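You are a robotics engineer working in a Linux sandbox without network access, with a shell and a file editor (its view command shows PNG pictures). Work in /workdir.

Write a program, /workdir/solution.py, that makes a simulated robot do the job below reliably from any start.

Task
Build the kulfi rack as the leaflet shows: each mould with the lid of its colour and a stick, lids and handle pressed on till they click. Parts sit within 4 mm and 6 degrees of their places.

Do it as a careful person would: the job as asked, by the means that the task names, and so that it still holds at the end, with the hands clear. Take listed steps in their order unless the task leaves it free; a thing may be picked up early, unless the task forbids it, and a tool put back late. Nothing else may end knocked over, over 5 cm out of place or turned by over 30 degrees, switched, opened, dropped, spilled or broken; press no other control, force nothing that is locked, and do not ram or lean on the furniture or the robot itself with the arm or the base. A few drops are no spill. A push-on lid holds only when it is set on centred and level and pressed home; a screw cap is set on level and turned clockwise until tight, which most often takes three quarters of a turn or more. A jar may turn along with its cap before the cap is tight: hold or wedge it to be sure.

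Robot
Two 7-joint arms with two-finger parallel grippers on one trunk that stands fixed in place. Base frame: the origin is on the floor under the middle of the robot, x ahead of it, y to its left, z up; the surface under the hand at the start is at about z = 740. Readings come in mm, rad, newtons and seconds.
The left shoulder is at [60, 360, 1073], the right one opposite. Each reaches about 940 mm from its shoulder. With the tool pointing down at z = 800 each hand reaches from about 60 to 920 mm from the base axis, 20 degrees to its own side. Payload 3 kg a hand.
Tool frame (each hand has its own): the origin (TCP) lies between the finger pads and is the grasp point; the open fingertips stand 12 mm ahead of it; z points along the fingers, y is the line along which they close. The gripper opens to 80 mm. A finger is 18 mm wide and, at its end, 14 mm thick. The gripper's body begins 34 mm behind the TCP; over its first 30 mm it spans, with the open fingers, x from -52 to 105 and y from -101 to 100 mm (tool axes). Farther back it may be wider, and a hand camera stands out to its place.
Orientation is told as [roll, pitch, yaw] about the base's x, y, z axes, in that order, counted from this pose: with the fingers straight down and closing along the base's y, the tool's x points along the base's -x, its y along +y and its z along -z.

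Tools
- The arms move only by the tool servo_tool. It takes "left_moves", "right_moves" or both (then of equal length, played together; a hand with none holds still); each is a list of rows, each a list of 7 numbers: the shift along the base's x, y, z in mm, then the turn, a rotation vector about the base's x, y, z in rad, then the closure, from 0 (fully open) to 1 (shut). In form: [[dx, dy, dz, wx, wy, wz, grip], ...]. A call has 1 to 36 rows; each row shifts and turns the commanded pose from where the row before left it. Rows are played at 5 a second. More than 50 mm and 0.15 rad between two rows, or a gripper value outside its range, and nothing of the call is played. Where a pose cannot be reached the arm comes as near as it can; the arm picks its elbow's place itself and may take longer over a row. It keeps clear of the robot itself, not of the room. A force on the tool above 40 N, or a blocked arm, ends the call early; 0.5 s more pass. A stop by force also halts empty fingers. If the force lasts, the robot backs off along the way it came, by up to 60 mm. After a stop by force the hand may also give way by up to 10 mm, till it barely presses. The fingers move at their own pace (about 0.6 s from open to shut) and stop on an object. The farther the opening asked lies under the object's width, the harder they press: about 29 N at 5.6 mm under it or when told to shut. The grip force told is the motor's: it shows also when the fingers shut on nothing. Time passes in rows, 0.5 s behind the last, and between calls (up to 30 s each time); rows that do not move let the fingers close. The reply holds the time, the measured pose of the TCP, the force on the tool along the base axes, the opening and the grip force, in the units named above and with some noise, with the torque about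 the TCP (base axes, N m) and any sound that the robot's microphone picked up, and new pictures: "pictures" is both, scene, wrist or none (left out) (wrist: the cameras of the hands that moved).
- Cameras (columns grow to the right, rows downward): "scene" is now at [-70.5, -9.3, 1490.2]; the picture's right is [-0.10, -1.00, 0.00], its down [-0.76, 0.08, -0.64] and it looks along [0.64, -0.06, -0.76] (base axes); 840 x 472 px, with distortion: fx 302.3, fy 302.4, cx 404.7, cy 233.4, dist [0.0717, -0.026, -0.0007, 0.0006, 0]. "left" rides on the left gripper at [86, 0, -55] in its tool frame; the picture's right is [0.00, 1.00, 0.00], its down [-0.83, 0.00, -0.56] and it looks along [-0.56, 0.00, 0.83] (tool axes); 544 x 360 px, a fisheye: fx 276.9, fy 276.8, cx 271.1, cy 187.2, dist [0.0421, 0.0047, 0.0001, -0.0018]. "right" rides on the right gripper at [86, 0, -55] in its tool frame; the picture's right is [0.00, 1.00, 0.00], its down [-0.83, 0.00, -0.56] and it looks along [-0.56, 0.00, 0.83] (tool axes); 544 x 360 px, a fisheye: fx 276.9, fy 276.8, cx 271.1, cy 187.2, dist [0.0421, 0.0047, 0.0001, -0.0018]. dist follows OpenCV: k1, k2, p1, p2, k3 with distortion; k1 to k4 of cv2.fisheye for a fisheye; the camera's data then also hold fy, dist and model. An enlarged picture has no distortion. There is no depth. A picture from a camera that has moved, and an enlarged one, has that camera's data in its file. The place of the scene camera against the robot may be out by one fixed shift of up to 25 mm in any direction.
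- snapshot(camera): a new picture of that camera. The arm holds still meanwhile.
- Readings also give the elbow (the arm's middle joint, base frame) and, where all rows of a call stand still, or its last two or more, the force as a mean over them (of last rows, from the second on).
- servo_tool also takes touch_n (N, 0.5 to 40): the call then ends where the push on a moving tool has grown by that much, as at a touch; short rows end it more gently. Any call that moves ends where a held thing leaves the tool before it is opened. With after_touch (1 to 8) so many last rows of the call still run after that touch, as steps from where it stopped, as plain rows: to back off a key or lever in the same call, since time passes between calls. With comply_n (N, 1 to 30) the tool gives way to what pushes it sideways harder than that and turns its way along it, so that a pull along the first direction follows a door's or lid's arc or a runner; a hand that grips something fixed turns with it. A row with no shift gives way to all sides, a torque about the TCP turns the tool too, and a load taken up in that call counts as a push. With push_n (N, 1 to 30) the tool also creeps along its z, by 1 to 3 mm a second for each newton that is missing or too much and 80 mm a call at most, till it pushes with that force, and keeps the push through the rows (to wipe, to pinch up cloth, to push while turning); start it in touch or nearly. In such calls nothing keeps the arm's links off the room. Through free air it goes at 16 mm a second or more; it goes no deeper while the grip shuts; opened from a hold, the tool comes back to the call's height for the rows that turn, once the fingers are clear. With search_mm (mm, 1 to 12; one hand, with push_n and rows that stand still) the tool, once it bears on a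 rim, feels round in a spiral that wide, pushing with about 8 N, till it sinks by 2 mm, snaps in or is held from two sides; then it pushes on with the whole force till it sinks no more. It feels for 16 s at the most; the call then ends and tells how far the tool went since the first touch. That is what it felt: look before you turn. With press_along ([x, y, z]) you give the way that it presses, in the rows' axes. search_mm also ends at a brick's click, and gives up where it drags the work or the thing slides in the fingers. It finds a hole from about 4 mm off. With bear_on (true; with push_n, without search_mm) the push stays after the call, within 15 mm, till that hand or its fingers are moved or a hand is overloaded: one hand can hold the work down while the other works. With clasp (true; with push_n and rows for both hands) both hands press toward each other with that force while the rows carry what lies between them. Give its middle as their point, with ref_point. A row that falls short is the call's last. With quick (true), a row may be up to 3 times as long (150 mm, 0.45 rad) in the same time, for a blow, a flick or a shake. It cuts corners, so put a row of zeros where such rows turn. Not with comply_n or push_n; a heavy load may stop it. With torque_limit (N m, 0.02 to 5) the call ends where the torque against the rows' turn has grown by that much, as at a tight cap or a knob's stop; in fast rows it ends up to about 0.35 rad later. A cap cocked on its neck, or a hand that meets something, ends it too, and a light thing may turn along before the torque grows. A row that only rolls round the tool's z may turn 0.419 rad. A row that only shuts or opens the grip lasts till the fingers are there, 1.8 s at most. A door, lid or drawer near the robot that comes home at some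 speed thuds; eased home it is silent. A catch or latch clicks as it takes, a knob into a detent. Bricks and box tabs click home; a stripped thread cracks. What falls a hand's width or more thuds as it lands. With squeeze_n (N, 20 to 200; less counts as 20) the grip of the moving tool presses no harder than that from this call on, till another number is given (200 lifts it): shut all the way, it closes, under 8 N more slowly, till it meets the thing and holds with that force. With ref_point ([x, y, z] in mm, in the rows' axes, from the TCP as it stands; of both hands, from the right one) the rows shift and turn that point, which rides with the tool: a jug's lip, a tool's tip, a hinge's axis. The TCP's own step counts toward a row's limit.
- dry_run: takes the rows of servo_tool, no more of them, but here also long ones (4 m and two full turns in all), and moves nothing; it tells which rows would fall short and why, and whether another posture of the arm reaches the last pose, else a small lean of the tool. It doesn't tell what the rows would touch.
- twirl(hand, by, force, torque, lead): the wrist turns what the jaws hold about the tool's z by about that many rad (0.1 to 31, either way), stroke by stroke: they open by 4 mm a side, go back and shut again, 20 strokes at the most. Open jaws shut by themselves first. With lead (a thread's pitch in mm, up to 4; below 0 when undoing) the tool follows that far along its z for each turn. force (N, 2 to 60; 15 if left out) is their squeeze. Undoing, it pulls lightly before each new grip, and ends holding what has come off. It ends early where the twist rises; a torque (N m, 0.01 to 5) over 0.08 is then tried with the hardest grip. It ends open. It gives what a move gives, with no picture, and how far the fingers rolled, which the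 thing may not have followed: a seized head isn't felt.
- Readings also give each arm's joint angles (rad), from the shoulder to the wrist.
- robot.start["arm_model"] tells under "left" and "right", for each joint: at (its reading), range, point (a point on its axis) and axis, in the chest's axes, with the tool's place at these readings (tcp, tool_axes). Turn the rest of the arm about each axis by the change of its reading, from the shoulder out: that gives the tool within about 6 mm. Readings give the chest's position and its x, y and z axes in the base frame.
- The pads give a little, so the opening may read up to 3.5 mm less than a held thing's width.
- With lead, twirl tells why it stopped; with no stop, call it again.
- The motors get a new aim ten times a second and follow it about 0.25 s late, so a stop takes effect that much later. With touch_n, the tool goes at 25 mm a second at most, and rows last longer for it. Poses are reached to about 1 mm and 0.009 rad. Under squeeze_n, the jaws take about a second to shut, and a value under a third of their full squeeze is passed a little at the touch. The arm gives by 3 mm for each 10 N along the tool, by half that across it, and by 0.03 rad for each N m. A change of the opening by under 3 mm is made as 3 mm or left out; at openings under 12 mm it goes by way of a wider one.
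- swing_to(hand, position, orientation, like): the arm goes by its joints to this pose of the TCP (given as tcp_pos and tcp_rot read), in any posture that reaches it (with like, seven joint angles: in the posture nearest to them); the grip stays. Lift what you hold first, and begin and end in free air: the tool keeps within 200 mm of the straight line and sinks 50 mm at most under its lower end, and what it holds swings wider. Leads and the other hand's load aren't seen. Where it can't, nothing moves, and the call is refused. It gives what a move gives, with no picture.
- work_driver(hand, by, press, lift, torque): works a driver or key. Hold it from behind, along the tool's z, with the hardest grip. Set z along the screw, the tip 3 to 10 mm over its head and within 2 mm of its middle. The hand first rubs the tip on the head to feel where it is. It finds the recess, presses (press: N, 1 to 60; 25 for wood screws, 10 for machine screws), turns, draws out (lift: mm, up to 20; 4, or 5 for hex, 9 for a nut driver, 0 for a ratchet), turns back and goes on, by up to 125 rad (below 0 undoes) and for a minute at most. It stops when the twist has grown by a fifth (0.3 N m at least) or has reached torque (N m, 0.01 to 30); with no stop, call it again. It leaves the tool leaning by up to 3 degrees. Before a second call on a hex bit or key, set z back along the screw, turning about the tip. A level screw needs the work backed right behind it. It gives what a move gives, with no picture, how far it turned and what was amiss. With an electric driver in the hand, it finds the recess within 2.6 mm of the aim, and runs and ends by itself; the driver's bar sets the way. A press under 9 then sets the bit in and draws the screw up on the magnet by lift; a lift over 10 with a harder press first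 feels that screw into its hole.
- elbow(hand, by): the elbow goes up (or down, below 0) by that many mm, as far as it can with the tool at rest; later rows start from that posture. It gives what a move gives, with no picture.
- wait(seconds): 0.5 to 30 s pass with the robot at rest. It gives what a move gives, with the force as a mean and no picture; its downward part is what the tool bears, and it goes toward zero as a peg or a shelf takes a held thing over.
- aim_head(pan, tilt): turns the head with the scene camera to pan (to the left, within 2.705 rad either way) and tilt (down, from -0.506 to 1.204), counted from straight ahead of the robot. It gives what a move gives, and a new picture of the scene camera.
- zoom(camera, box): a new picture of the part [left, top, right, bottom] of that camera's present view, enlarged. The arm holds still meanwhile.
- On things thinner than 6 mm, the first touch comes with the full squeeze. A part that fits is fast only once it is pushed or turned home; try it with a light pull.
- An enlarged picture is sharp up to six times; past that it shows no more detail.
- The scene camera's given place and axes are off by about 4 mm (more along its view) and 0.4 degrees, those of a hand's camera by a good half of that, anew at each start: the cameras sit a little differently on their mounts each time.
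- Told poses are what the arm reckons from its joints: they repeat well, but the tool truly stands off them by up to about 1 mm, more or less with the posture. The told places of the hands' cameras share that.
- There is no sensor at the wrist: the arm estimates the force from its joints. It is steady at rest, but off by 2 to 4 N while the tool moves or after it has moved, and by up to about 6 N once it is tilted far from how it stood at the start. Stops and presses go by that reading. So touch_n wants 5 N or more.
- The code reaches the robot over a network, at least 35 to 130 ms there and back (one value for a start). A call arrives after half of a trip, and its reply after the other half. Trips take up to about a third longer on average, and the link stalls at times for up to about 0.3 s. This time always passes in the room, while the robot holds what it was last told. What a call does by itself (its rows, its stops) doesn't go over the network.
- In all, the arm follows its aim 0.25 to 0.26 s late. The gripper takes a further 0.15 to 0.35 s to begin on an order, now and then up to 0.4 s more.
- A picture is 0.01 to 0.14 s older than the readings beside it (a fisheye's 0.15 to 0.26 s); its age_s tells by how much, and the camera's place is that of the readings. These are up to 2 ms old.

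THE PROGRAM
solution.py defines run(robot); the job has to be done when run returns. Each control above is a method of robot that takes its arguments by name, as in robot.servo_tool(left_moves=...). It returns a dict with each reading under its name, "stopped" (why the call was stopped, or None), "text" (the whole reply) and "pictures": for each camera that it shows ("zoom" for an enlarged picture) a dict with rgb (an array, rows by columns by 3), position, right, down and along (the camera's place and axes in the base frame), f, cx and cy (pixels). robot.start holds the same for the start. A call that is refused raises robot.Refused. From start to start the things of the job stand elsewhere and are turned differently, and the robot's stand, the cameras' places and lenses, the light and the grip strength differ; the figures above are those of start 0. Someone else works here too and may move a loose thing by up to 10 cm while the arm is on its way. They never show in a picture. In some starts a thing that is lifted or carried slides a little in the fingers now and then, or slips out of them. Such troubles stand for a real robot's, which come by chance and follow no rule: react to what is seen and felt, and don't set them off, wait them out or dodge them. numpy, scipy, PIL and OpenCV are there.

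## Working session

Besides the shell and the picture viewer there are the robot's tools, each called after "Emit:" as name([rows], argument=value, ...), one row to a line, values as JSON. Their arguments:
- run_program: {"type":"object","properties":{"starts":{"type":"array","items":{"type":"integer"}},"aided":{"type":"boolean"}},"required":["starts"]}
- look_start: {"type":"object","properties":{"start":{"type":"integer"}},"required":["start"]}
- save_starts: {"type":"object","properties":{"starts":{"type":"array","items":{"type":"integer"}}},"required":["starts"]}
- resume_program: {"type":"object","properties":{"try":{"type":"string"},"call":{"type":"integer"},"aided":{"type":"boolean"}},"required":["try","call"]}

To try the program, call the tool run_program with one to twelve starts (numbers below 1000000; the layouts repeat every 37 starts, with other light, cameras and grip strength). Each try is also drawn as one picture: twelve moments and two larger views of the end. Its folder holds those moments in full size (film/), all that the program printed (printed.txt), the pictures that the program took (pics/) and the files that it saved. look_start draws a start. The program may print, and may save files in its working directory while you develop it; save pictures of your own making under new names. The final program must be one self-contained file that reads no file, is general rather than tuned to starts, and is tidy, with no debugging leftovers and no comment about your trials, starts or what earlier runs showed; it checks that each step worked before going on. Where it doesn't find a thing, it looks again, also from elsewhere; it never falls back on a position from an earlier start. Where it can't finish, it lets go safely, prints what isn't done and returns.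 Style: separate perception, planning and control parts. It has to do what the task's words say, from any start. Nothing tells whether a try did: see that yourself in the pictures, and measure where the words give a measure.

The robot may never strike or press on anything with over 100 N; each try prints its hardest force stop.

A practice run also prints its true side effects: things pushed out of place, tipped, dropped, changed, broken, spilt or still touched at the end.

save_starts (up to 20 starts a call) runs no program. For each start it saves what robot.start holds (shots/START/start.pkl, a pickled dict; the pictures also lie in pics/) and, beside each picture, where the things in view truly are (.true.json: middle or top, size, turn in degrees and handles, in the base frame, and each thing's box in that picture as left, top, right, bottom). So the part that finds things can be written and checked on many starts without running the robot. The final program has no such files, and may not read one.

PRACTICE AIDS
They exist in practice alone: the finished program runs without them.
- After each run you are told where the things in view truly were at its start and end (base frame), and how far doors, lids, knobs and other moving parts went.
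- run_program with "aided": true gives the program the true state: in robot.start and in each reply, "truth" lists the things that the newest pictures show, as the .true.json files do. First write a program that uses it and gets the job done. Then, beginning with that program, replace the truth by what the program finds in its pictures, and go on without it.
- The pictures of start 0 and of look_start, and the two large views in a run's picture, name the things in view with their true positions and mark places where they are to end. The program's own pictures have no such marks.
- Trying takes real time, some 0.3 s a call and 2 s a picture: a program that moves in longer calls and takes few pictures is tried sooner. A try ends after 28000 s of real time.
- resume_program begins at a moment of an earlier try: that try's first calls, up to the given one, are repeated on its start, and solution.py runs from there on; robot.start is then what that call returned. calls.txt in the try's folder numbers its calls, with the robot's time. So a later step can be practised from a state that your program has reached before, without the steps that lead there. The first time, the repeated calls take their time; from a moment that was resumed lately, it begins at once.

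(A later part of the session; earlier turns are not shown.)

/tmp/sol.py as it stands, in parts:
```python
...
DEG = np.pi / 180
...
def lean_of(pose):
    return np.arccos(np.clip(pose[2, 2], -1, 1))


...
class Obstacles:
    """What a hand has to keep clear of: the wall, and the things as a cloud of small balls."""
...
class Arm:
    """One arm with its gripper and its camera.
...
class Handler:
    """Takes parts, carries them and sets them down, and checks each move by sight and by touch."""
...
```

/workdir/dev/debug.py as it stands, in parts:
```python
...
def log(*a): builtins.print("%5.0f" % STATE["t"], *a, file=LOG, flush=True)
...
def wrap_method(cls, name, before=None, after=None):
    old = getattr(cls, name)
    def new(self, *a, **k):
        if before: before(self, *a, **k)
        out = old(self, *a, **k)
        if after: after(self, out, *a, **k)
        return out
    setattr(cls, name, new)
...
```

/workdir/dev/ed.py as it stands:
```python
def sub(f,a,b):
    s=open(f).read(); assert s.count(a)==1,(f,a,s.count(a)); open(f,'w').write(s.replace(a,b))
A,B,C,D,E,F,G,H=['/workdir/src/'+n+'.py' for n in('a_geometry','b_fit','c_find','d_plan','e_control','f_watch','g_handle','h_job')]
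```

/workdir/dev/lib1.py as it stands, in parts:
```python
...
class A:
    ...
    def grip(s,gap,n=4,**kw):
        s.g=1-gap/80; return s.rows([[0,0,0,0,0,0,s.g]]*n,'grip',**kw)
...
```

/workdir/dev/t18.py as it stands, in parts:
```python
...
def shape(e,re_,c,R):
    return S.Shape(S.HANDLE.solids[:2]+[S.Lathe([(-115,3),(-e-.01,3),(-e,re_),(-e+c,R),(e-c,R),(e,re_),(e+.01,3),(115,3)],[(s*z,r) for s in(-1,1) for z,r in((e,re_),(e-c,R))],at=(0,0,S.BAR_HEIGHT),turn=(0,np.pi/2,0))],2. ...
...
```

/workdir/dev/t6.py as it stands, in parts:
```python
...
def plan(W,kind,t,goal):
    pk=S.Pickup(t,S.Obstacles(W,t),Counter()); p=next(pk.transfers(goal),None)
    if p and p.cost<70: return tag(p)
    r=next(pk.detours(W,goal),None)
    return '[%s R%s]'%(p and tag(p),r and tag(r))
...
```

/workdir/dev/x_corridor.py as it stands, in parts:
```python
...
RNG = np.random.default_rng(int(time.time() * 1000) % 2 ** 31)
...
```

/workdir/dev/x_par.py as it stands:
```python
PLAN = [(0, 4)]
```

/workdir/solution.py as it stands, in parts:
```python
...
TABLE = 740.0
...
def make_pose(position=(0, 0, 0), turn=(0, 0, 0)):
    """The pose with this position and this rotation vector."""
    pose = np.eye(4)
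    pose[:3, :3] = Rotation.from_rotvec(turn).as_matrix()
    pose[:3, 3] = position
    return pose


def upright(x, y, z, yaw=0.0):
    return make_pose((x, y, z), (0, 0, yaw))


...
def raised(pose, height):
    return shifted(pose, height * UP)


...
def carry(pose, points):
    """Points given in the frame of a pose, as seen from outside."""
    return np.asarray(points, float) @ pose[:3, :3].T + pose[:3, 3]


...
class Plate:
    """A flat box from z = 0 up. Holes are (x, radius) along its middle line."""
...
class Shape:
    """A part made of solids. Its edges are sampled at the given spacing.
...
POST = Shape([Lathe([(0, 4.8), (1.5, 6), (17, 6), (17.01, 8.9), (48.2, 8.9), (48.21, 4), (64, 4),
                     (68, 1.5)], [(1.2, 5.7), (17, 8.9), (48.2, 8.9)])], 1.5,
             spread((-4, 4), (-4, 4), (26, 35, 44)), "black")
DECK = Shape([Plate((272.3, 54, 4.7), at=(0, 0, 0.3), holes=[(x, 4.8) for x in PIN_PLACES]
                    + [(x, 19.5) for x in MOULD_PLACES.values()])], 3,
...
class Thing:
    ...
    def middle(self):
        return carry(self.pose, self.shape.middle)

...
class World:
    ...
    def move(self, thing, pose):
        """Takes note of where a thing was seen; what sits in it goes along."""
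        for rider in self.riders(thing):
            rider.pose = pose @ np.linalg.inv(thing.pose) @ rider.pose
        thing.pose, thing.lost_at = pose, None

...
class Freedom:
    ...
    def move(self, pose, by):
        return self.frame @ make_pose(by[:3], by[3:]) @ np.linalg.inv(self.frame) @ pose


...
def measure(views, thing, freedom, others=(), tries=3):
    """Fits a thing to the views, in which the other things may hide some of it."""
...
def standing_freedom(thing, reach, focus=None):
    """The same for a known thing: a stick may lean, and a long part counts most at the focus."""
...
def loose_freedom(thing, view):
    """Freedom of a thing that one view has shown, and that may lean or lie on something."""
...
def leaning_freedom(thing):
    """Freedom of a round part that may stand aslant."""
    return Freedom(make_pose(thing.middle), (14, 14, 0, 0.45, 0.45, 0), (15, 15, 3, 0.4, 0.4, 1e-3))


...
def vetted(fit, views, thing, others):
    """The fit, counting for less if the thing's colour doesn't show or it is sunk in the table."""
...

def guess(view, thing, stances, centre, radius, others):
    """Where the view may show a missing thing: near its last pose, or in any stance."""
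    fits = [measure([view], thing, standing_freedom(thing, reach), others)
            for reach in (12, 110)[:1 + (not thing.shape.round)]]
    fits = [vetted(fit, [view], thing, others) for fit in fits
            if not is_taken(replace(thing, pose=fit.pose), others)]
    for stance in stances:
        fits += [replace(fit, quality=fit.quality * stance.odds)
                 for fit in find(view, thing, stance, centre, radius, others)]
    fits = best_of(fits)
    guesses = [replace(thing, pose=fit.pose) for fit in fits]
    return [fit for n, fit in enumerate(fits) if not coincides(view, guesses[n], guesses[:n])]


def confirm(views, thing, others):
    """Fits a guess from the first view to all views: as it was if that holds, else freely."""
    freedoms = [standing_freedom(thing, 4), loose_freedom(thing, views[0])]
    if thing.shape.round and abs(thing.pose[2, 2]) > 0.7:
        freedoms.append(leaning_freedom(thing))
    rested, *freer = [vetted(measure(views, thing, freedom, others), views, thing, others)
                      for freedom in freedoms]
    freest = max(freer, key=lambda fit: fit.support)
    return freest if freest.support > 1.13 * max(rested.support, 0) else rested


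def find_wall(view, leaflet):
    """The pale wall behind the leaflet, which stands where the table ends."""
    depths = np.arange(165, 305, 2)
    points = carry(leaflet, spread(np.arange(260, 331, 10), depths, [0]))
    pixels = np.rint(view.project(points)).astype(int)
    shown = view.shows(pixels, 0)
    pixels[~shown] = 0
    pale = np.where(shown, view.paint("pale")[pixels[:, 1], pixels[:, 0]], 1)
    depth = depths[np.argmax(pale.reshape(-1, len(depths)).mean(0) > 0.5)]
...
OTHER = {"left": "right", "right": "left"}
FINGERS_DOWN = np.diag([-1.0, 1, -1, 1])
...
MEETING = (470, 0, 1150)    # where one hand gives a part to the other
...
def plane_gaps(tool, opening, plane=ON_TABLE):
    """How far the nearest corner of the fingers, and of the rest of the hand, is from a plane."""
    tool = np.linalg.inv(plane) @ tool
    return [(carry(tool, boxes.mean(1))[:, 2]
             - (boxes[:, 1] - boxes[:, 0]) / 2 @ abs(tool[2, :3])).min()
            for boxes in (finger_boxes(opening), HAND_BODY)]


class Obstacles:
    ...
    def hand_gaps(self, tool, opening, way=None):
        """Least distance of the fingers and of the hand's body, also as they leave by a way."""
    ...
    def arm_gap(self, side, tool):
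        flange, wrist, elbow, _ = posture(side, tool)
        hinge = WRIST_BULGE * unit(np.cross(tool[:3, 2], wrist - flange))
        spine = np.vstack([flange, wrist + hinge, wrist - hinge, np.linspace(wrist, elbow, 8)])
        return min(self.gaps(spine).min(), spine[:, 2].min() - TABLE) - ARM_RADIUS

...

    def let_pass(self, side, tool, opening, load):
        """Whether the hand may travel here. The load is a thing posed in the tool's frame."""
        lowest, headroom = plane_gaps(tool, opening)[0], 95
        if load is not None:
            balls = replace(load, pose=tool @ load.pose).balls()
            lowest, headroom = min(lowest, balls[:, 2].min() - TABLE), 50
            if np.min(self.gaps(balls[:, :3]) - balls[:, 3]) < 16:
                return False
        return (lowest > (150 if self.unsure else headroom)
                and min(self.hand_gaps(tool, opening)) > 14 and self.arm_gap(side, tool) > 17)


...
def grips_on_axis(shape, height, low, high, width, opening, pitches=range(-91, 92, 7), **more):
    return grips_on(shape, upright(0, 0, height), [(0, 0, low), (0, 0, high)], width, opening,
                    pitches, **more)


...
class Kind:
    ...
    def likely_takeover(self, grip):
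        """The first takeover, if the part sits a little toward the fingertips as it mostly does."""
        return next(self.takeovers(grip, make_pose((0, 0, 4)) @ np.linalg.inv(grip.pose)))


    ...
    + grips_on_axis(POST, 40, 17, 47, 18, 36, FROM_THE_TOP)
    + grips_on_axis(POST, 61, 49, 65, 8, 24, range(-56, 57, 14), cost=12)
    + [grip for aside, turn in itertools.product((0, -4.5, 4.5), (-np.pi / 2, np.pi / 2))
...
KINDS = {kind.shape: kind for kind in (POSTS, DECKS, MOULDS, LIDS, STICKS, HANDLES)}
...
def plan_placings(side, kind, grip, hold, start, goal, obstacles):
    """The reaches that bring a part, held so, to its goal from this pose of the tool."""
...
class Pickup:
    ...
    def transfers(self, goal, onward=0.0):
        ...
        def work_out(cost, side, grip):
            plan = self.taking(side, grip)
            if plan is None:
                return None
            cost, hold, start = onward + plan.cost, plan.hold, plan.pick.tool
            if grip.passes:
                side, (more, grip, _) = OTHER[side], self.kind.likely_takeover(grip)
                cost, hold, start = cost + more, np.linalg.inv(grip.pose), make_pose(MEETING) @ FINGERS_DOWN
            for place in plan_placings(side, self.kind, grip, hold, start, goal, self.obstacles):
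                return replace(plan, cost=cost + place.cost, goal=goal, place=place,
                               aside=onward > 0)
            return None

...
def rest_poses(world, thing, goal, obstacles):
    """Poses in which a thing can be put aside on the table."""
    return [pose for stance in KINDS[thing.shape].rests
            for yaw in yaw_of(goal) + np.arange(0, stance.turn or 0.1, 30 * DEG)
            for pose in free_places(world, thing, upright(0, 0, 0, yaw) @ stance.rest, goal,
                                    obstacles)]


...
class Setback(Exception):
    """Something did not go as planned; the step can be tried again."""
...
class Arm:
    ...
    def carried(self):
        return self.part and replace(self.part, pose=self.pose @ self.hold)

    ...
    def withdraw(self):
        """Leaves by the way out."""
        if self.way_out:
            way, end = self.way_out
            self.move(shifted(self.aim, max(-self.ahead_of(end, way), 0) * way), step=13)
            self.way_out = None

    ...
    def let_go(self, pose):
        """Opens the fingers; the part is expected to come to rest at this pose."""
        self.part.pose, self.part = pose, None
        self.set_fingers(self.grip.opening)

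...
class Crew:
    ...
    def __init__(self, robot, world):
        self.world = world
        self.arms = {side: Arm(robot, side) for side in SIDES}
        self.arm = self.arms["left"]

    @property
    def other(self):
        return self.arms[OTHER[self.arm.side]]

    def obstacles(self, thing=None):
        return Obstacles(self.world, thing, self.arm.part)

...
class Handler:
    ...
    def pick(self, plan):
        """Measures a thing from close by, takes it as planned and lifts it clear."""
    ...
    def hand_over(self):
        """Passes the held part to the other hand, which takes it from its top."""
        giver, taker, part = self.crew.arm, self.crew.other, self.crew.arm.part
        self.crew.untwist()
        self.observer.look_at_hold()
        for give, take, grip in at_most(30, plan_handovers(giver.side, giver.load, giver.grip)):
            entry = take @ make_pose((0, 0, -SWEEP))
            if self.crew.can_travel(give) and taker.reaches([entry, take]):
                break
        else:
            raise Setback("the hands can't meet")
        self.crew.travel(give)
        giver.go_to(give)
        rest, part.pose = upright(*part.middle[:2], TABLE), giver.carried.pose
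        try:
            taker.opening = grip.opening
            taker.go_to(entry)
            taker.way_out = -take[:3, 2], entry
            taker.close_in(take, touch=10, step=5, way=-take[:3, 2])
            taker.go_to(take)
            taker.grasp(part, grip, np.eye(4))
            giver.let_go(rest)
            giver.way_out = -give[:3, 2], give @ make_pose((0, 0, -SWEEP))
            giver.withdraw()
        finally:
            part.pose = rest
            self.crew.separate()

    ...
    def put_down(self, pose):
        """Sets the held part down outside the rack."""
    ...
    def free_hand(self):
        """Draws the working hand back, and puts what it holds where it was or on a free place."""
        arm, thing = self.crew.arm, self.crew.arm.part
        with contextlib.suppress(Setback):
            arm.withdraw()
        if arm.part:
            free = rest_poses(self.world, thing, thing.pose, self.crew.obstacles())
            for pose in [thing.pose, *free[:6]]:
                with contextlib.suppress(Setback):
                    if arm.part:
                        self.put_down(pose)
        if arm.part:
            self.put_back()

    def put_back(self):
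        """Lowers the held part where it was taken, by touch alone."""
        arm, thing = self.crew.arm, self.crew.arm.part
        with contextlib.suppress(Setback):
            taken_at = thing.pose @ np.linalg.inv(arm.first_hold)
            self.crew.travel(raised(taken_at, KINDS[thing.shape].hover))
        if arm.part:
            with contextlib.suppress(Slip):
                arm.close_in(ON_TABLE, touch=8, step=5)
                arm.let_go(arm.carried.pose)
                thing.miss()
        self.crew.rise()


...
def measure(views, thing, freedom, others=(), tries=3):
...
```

```bash
cd /workdir/dev; cat > /tmp/e80.py <<'E'
from ed import *
sub(A,'''DECK = Shape([Plate((272.3''','''POST_REVERSED = make_pose((0, 0, 65.2), (np.pi, 0, 0))     # end for end, the body where it was
DECK = Shape([Plate((272.3''')
sub(C,'''    """Fits a guess from the first view to all views: as it was if that holds, else freely."""
    freedoms = [standing_freedom(thing, 4), loose_freedom(thing, views[0])]
    if thing.shape.round and abs(thing.pose[2, 2]) > 0.7:
        freedoms.append(leaning_freedom(thing))
    rested, *freer = [vetted(measure(views, thing, freedom, others), views, thing, others)
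                      for freedom in freedoms]
    freest = max(freer, key=lambda fit: fit.support)
    return freest if freest.support > 1.13 * max(rested.support, 0) else rested
''','''    """Fits a guess from the first view to all views: as it was if that holds, else freely.

    A post looks much the same from both ends, so it is also tried the other way round.
    """
    def fitted(it, freedom):
        return vetted(measure(views, it, freedom, others), views, it, others)

    fit = fitted(thing, standing_freedom(thing, 4))
    freer = [fitted(thing, loose_freedom(thing, views[0]))]
    if thing.shape.round and abs(thing.pose[2, 2]) > 0.7:
        freer.append(fitted(thing, leaning_freedom(thing)))
    if max(map(by_support, freer)) > 1.13 * max(fit.support, 0):
        fit = max(freer, key=by_support)
    if thing.shape is POST:
        rival = replace(thing, pose=fit.pose @ POST_REVERSED)
        fit = max(fit, fitted(rival, standing_freedom(rival, 4)), key=by_support)
    return fit
''')
sub(C,'''def guess(view''','''def by_support(fit):
    return fit.support


def guess(view''')
sub(D,'grips_on_axis(POST, 61, 49, 65, 8,','grips_on_axis(POST, 66, 49, 66, 8,')
sub(D,'''        """The first takeover, if the part sits a little toward the fingertips as it mostly does."""''',
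'''        """The first takeover, if the part sits a little toward the fingertips."""''')
sub(D,'''            cost, hold, start = onward + plan.cost, plan.hold, plan.pick.tool
            if grip.passes:
                side, (more, grip, _) = OTHER[side], self.kind.likely_takeover(grip)
                cost, hold, start = cost + more, np.linalg.inv(grip.pose), make_pose(MEETING) @ FINGERS_DOWN
''','''            cost, hold, start = onward + plan.cost, plan.hold, plan.pick.tool
            if grip.passes:
                side, (more, grip, _) = OTHER[side], self.kind.likely_takeover(grip)
                cost, hold = cost + more, np.linalg.inv(grip.pose)
                start = make_pose(MEETING) @ FINGERS_DOWN
''')
sub(D,'''    def let_pass(self''','''    def block(self, side, tool, opening):
        """Whether the hand or the arm would run into something here."""
        return min(*self.hand_gaps(tool, opening), *plane_gaps(tool, opening),
                   self.arm_gap(side, tool) + 10) < 0

    def let_pass(self''')
sub(E,'''        arm = self.arm
        arm.withdraw()
        miss = arm.move(''','''        arm = self.arm
        if self.obstacles().block(arm.side, goal, arm.opening):
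            raise Setback(f"the {arm.side} hand has no room where it is to go")
        arm.withdraw()
        miss = arm.move(''')
sub(G,'''        rest, part.pose = upright(*part.middle[:2], TABLE), giver.carried.pose
''','''        rest, part.pose = part.pose, giver.carried.pose
''')
sub(G,'''            giver.let_go(rest)
''','''            rest = upright(*carry(rest, part.shape.middle)[:2], TABLE)
            giver.let_go(rest)
''')
sub(G,'''            free = rest_poses(self.world, thing, thing.pose, self.crew.obstacles())
            for pose in [thing.pose, *free[:6]]:
                with contextlib.suppress(Setback):
                    if arm.part:
                        self.put_down(pose)
''','''            kind, obstacles = KINDS[thing.shape], self.crew.obstacles()
            rests = [pose for pose in rest_poses(self.world, thing, thing.pose, obstacles) if any(
                plan_placings(arm.side, kind, arm.grip, arm.hold, arm.aim, pose, obstacles))]
            for pose in [thing.pose, *rests[:6]]:
                with contextlib.suppress(Setback):
                    if arm.part:
                        self.put_down(pose)
''')
sub(G,'''        """Lowers the held part where it was taken, by touch alone."""''','''        """Lowers the held part where it was taken, from high up and by touch alone."""''')
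sub(G,'''raised(taken_at, KINDS[thing.shape].hover))''','''raised(taken_at, 150))''')
E
PYTHONPATH=. python3 /tmp/e80.py; cd ..; ./build.sh; awk 'length>100' solution.py; wc -l solution.py; cat dev/x_corridor.py; cat build.sh
```

```text
2904 solution.py
2904 solution.py


# ---- practice only: drops parts behind the base on purpose
RNG = np.random.default_rng(int(time.time() * 1000) % 2 ** 31)
def in_base(p): return inside_frame(STATE["world"].all_of(BASE)[0].pose, p).round().astype(int)
def direction(t): L = np.linalg.inv(STATE["world"].all_of(BASE)[0].pose) @ t.pose; return round(np.degrees(np.arctan2(L[1, 2], L[0, 2])) % 360)
def _where(self, out, t, e):
    key = t.name.split()[-1]
    T = [u for u in STATE["truth"] if u["name"].endswith(key) and t.colour in u["name"]]
    u = min(T, key=lambda u: np.linalg.norm(u["centre"] - t.middle)) if T else None
    log("** LANDED", t.name, out, in_base(t.middle), "lean %.0f" % (lean_of(t.pose) / DEG), "dir", direction(t), "leaf %.0f" % -inside_frame(self.world.all_of(LEAFLET)[0].pose, t.middle)[1], *(("TRUE", in_base(u["centre"]), u["tilt"]) if u else ()))
    WORLDS.append(dict(things=[(o.name, o.colour, o.pose, o.lost, self.world.things.index(o.carrier) if o.carrier else None) for o in self.world.things], at=self.world.things.index(t), wall=self.world.wall, borders=self.world.borders, t=STATE["t"]))
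    pickle.dump(WORLDS, open("worlds.pkl", "wb"))
WORLDS = []
wrap_method(Observer, "locate", after=_where)
def series(self):
    for out in _series(self):
        STATE["series"] = out; yield out
Raking.series = series
_look_at_hold = Observer.look_at_hold
def look_at_hold(self):
    if traceback.extract_stack()[-2].name == "rake":
        k = STATE["series"][0]
        log("** STROKE of", len(STATE["series"]), "at", in_base(k.contact)[:2], "z%.0f" % inside_frame(STATE["raked"].pose, k.contact)[2], "way %.0f" % np.degrees(wrap(np.arctan2(k.way[1], k.way[0]) - yaw_of(self.world.all_of(BASE)[0].pose))), "len", k.length, "lean %.0f" % (lean_of(k.rake) / DEG), "->", in_base(k.after.middle)[:2], direction(k.after))
    _look_at_hold(self)
Observer.look_at_hold = look_at_hold
wrap_method(Builder, "rake_out", before=lambda s, t, p: STATE.update(raked=t))
wrap_method(Builder, "transfer", before=lambda s, seat, p: log("** TAKE", seat.name, "w%d" % p.grip.width, tag(p)) if p.cost > 25 or p.grip.passes else None)
def carry_on(self):
    while seats := self.due_seats():
        seats = [seat for seat in seats if seat.patience > 0 and seat.ready]
        if not seats: raise Setback("the next step can't be done")
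        self.attempt(seats)
_choose = Builder.choose_rake
def choose_rake(self, seats):
    try: return _choose(self, seats)
    except Setback:
        for s in seats: s.patience -= 5
        raise
Builder.choose_rake = choose_rake
def drop(self, thing, x, y, h):
    plan = next((p for p in self.pickup(thing).takings() if self.can_do(p)), None)
    if not plan: raise Setback("no plan")
    self.handler.pick(plan); arm = self.crew.arm
    B = self.world.all_of(BASE)[0].pose
    goal = shifted(arm.aim, carry(B, (x, y, h)) - arm.carried.middle)
    while not self.crew.obstacles().let_pass(arm.side, goal, arm.gap, arm.load) and goal[2, 3] < 1000: goal = raised(goal, 10)
    self.crew.travel(goal)
    a = RNG.uniform(0, 2 * np.pi); drift = RNG.uniform(0, 4) * np.array([np.cos(a), np.sin(a), 0])
    rows = arm.rows([shifted(arm.aim, k * (drift + 2 * UP)) for k in range(1, 8)])
    for r in rows[arm.side + "_moves"]: r[6] = 1 - min(plan.grip.width + 9, 80) / 80
    arm.read(arm.robot.servo_tool(**rows)); arm.aim = arm.pose
    log("** DROPPED", thing.name, in_base(arm.carried.middle))
    thing.lost_at = arm.carried.middle; arm.part = None; arm.opening = plan.grip.opening
def build(self):
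    STATE.update(world=self.world, builder=self)
    self.observer.survey()
    steps = leaflet_steps(self.world)
    for index, rounds in PLAN:
        self.steps = steps[:index]; carry_on(self); self.steps = steps[:index + 1]
        for n in range(rounds):
            for seat in self.seats: seat.patience = 10
            self.observer.sweeps = 0
            seat = steps[index][n % len(steps[index])]
            self.steps = steps[:index] + [[s for s in steps[index] if s.part or s is seat]]
            try: drop(self, seat.part or self.spares(seat)[0], RNG.uniform(-120, 120), RNG.uniform(45, 100), 110)
            except Setback as why: log("** drop failed", why); self.handler.free_hand()
            t0 = STATE["t"]; carry_on(self); log("** RECOVERED in %.0f s" % (STATE["t"] - t0))
Builder.build = build
_run2 = run
def run(robot):
    builtins_print, builtins.print = builtins.print, (lambda *a, **k: builtins_print(*a, **k) if "file" in k else None)
    _run2(robot)
    builtins.print = builtins_print
#!/bin/bash
# ./build.sh [debug [extra files]]
cd /workdir; cat src/*.py > solution.py
if [ "$1" = debug ]; then cat dev/debug.py "${@:2}" >> solution.py; fi
python3 -m py_compile solution.py && wc -l solution.py
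```

Emit:
run_program(starts=[159,160])

```text
start 159: the program ran to its end; ended at 877 s after 454 calls; force stops 0; side effects: none; picture: runs/044_start159/film.png
truly, at the start (base frame, mm): kulfi rack base middle [737.0, 23.0, 753.0], turned -126.0 degrees; rack post middle [598.0, -122.0, 782.0], turned -136.0 degrees; rack post middle [546.0, -172.0, 782.0], turned -136.0 degrees; holed deck middle [623.0, 158.0, 762.0], turned -139.0 degrees; orange kulfi mould middle [813.0, 261.0, 782.0], turned -46.0 degrees; bamboo stick middle [639.0, -139.0, 810.0], turned -136.0 degrees; green kulfi mould middle [907.0, 126.0, 782.0], turned -8.0 degrees; bamboo stick middle [613.0, -164.0, 810.0], turned -136.0 degrees; pink kulfi mould middle [957.0, 218.0, 782.0], turned -131.0 degrees; bamboo stick middle [587.0, -189.0, 810.0], turned -136.0 degrees; purple kulfi mould middle [884.0, 289.0, 782.0], turned 74.0 degrees; bamboo stick middle [561.0, -213.0, 810.0], turned -136.0 degrees; orange mould lid middle [413.0, -60.0, 749.0], turned 42.0 degrees; green mould lid middle [452.0, 4.0, 749.0], turned -22.0 degrees; pink mould lid middle [513.0, -38.0, 749.0], turned 129.0 degrees; purple mould lid middle [660.0, -248.0, 749.0], turned 93.0 degrees
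truly, at the end (base frame, mm): kulfi rack base middle [737.0, 23.0, 753.0], turned -125.0 degrees; rack post middle [667.0, -77.0, 784.0], turned -133.0 degrees; rack post middle [807.0, 123.0, 784.0], turned -164.0 degrees; holed deck middle [737.0, 23.0, 800.0], turned -125.0 degrees; orange kulfi mould middle [784.0, 88.0, 792.0], turned -30.0 degrees; bamboo stick middle [785.0, 89.0, 817.0], turned -134.0 degrees; green kulfi mould middle [751.0, 44.0, 792.0], turned 62.0 degrees; bamboo stick middle [691.0, -44.0, 817.0], turned -135.0 degrees; pink kulfi mould middle [722.0, 1.0, 792.0], turned -155.0 degrees; bamboo stick middle [752.0, 44.0, 817.0], turned -135.0 degrees; purple kulfi mould middle [692.0, -44.0, 792.0], turned 90.0 degrees; bamboo stick middle [723.0, 1.0, 817.0], turned -133.0 degrees; orange mould lid middle [784.0, 88.0, 837.0], turned 13.0 degrees; green mould lid middle [751.0, 44.0, 837.0], turned -59.0 degrees; pink mould lid middle [722.0, 1.0, 837.0], turned 127.0 degrees; purple mould lid middle [692.0, -44.0, 837.0], turned 53.0 degrees
pink mould: the left forearm has no room
pink mould: the fingers have no room at the pink mould
pink mould: the fingers have no room at the pink mould
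pink mould: the left forearm has no room
The rack is built.

start 160: the program ran to its end; ended at 795 s after 414 calls; force stops 0; side effects: none; picture: runs/044_start160/film.png
truly, at the start (base frame, mm): kulfi rack base middle [690.0, -72.0, 753.0], turned -130.0 degrees; rack post middle [531.0, -234.0, 782.0], turned -136.0 degrees; rack post middle [480.0, -284.0, 782.0], turned -136.0 degrees; holed deck middle [565.0, 52.0, 762.0], turned -141.0 degrees; orange kulfi mould middle [702.0, 183.0, 782.0], turned -79.0 degrees; bamboo stick middle [572.0, -250.0, 810.0], turned -136.0 degrees; green kulfi mould middle [814.0, 91.0, 782.0], turned 173.0 degrees; bamboo stick middle [546.0, -275.0, 810.0], turned -136.0 degrees; pink kulfi mould middle [886.0, 144.0, 782.0], turned 104.0 degrees; bamboo stick middle [520.0, -300.0, 810.0], turned -136.0 degrees; purple kulfi mould middle [816.0, 207.0, 782.0], turned -149.0 degrees; bamboo stick middle [494.0, -325.0, 810.0], turned -136.0 degrees; orange mould lid middle [363.0, -179.0, 749.0], turned -30.0 degrees; green mould lid middle [501.0, -163.0, 749.0], turned 75.0 degrees; pink mould lid middle [420.0, -243.0, 749.0], turned -129.0 degrees; purple mould lid middle [624.0, -313.0, 749.0], turned 31.0 degrees
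truly, at the end (base frame, mm): kulfi rack base middle [690.0, -72.0, 753.0], turned -130.0 degrees; rack post middle [612.0, -166.0, 784.0], turned -129.0 degrees; rack post middle [768.0, 21.0, 784.0], turned -26.0 degrees; holed deck middle [690.0, -72.0, 800.0], turned 50.0 degrees; orange kulfi mould middle [742.0, -10.0, 792.0], turned -35.0 degrees; bamboo stick middle [708.0, -51.0, 817.0], turned -135.0 degrees; green kulfi mould middle [708.0, -51.0, 792.0], turned -173.0 degrees; bamboo stick middle [672.0, -92.0, 817.0], turned -135.0 degrees; pink kulfi mould middle [672.0, -92.0, 792.0], turned 123.0 degrees; bamboo stick middle [742.0, -10.0, 817.0], turned -142.0 degrees; purple kulfi mould middle [637.0, -134.0, 792.0], turned -151.0 degrees; bamboo stick middle [637.0, -134.0, 817.0], turned -132.0 degrees; orange mould lid middle [742.0, -10.0, 837.0], turned -131.0 degrees; green mould lid middle [708.0, -51.0, 837.0], turned 6.0 degrees; pink mould lid middle [672.0, -92.0, 837.0], turned -112.0 degrees; purple mould lid middle [637.0, -134.0, 837.0], turned 37.0 degrees
The rack is built.
```

```bash
cd /workdir; ls -d runs/*_start{11,48,85,122,159}; grep -l "no room" runs/*/printed.txt runs/*/log.txt 2>/dev/null; for d in runs/*_start{11,48,122}; do echo $d; cat $d/printed.txt | head; grep -E "STEP.*mould" $d/log.txt; done 2>/dev/null | tail -40
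```

```text
runs/013_start48
runs/023_start11
runs/033_start122
runs/034_start122
runs/041_start122
runs/044_start159
runs/023_start1/printed.txt
runs/033_start109/printed.txt
runs/034_start122/printed.txt
runs/037_start146/printed.txt
runs/044_start159/printed.txt
runs/023_start1/log.txt
runs/030_start3/log.txt
runs/030_start9/log.txt
runs/033_start109/log.txt
runs/034_start122/log.txt
runs/043_start33/log.txt
  896 ** The rack is built.
  265 STEP orange mould l-7:2 [812.5 261.1 782.6]
  297 STEP green mould l-28:15 [907.2 126.2 782.3]
  331 STEP pink mould l-49:55 [956.8 217.9 782.5]
  356 STEP purple mould l-21:5 [884.5 288.6 782.6]
  389 STEP pink mould l+63:46 ASIDE [830.5 289.7 740. ] [956.9 217.8 782.3]
  441 STEP pink mould l-21:4 [830.5 289.7 782.5]
runs/013_start48
runs/033_start122
  369 ** located pink mould True [957.  217.6 782.8] lean 0
  572 ** untwist left [-129.8   44.8  149.3   97.5  -24.8  120.4   13.9]
  746 ** locate stick [753.6  45.3 817.5]
  803 ** located stick True [754.   45.1 818. ] lean 0
  818 ** untwist right [115.  -46.4 -98.9 132.6 -60.8  50.2  12.5]
  945 ** The rack is built.
  279 STEP orange mould l-7:2 [812.7 261.2 782.7]
  310 STEP green mould l-28:15 [907.3 125.8 782.7]
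  343 STEP pink mould l-49:55 [956.6 217.6 782.7]
  369 STEP purple mould l-21:5 [884.6 288.7 782.7]
  404 STEP pink mould l+63:46 ASIDE [794.  271.5 740. ] [957.  217.6 782.8]
  456 STEP pink mould l-14:3 [794.  271.5 782.6]
runs/034_start122
  371 ** pink mould: the left forearm has no room
  374 ** pink mould: the left forearm has no room
  376 ** pink mould: the left forearm has no room
  378 ** pink mould: the left forearm has no room
  463 ** untwist left [-55.2  91.2  79.7 108.4  29.2 -20.6  60.9]
  865 ** The rack is built.
  298 STEP orange mould l-7:2 [812.6 261.1 782.6]
  328 STEP green mould l-28:15 [906.8 126.3 782.6]
  363 STEP pink mould l-49:55 [956.6 217.6 782.7]
  368 STEP pink mould l-42:35 [956.1 218.4 782.7]
  371 STEP pink mould l-42:43 [956.1 218.6 782.6]
  374 STEP pink mould l-42:51 [956.4 218.4 782.8]
  376 STEP pink mould l-42:59 [956.3 218.5 782.9]
  378 STEP purple mould l-21:5 [884.6 288.7 782.7]
  411 STEP pink mould l+70:44 ASIDE [793.5 271.4 740. ] [956.3 218.5 782.9]
  475 STEP pink mould l-7:2 [793.5 271.4 782.6]
runs/041_start122
  130 ** 130  fit92 measure_leaflet leaflet q0.96 d [-9.6  5.   0.3] lean 0.1 dyaw -1.1ls: cannot access 'runs/*_start85': No such file or directory
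```

View /workdir/runs/044_start159/film.png

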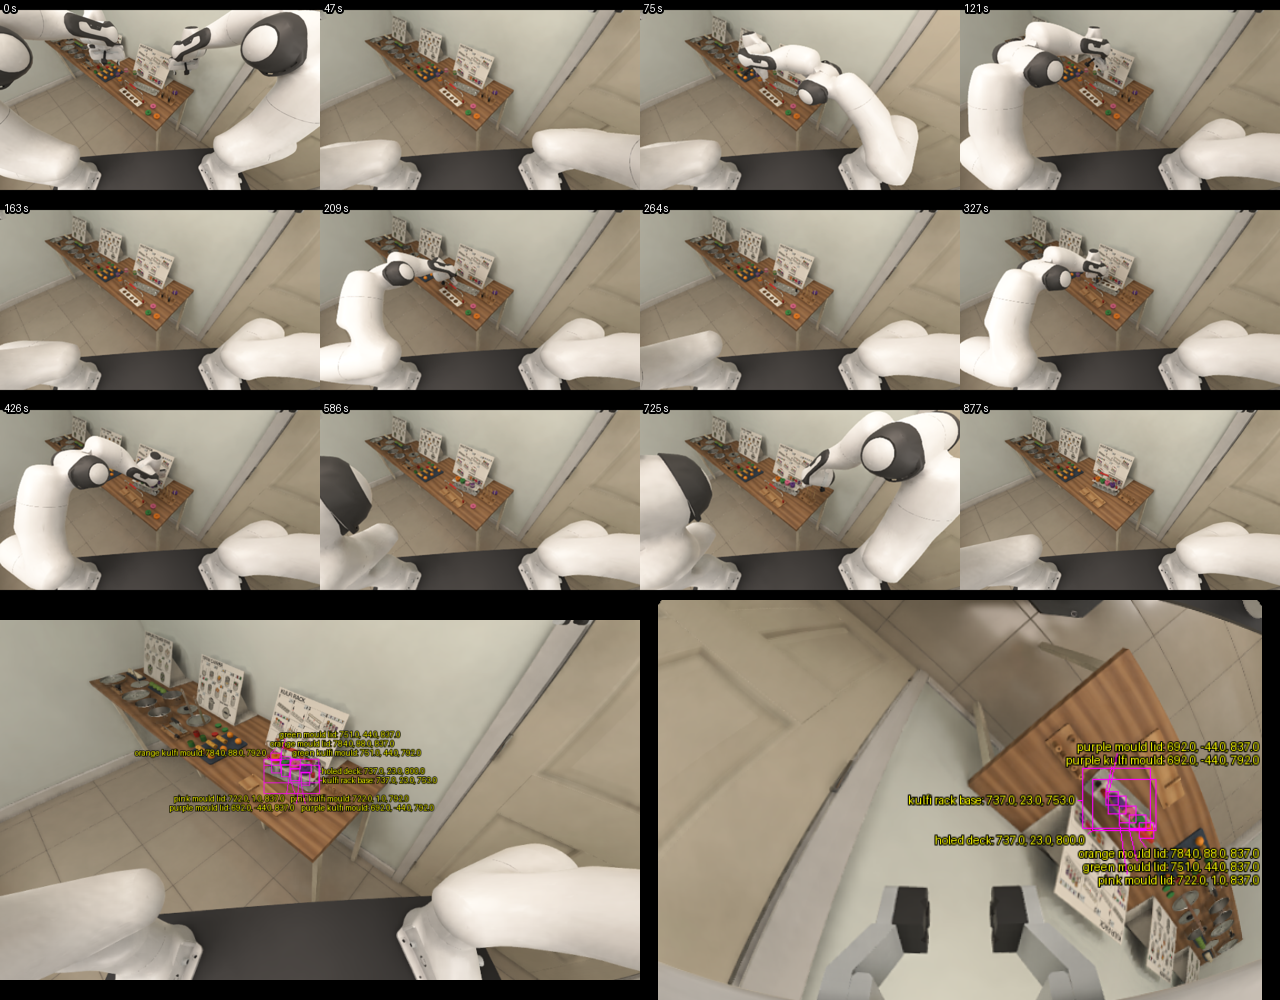

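```bash
cd /workdir; cp -r src dev/src_v44; cat > dev/x_fail.py <<'E'


# ---- practice only: makes hand-overs fail on purpose, and logs how near travel goals are to things
FAIL = {"n": 0, "no_put_down": False}
_grasp = Arm.grasp
def grasp(self, thing, grip, spin):
    if traceback.extract_stack()[-2].name == "hand_over" and FAIL["n"] < 2 and RNG.uniform() < 0.6:
        FAIL["n"] += 1; FAIL["no_put_down"] = FAIL["n"] == 1
        raise Setback("FORCED FAILURE" + " (no put_down)" * FAIL["no_put_down"])
    _grasp(self, thing, grip, spin)
Arm.grasp = grasp
_put_down = Handler.put_down
def put_down(self, pose):
    if FAIL["no_put_down"]: raise Setback("forced")
    log("** PUT DOWN", pose[:3, 3], "lean %.0f" % (lean_of(pose) / DEG)); _put_down(self, pose)
Handler.put_down = put_down
wrap_method(Handler, "put_back", before=lambda s: (log("** PUT BACK"), FAIL.update(no_put_down=False)))
_block = Obstacles.block
def block(self, side, tool, opening):
    gaps = [*self.hand_gaps(tool, opening), *plane_gaps(tool, opening), self.arm_gap(side, tool) + 10]
    if min(gaps) < 6: log("** MARGIN", np.array(gaps), traceback.extract_stack()[-3].name)
    return _block(self, side, tool, opening)
Obstacles.block = block
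E
printf 'PLAN = [(0, 3)]\n' > dev/x_par.py; ./build.sh debug dev/x_corridor.py dev/x_fail.py dev/x_par.py
```

```text
3069 solution.py
```

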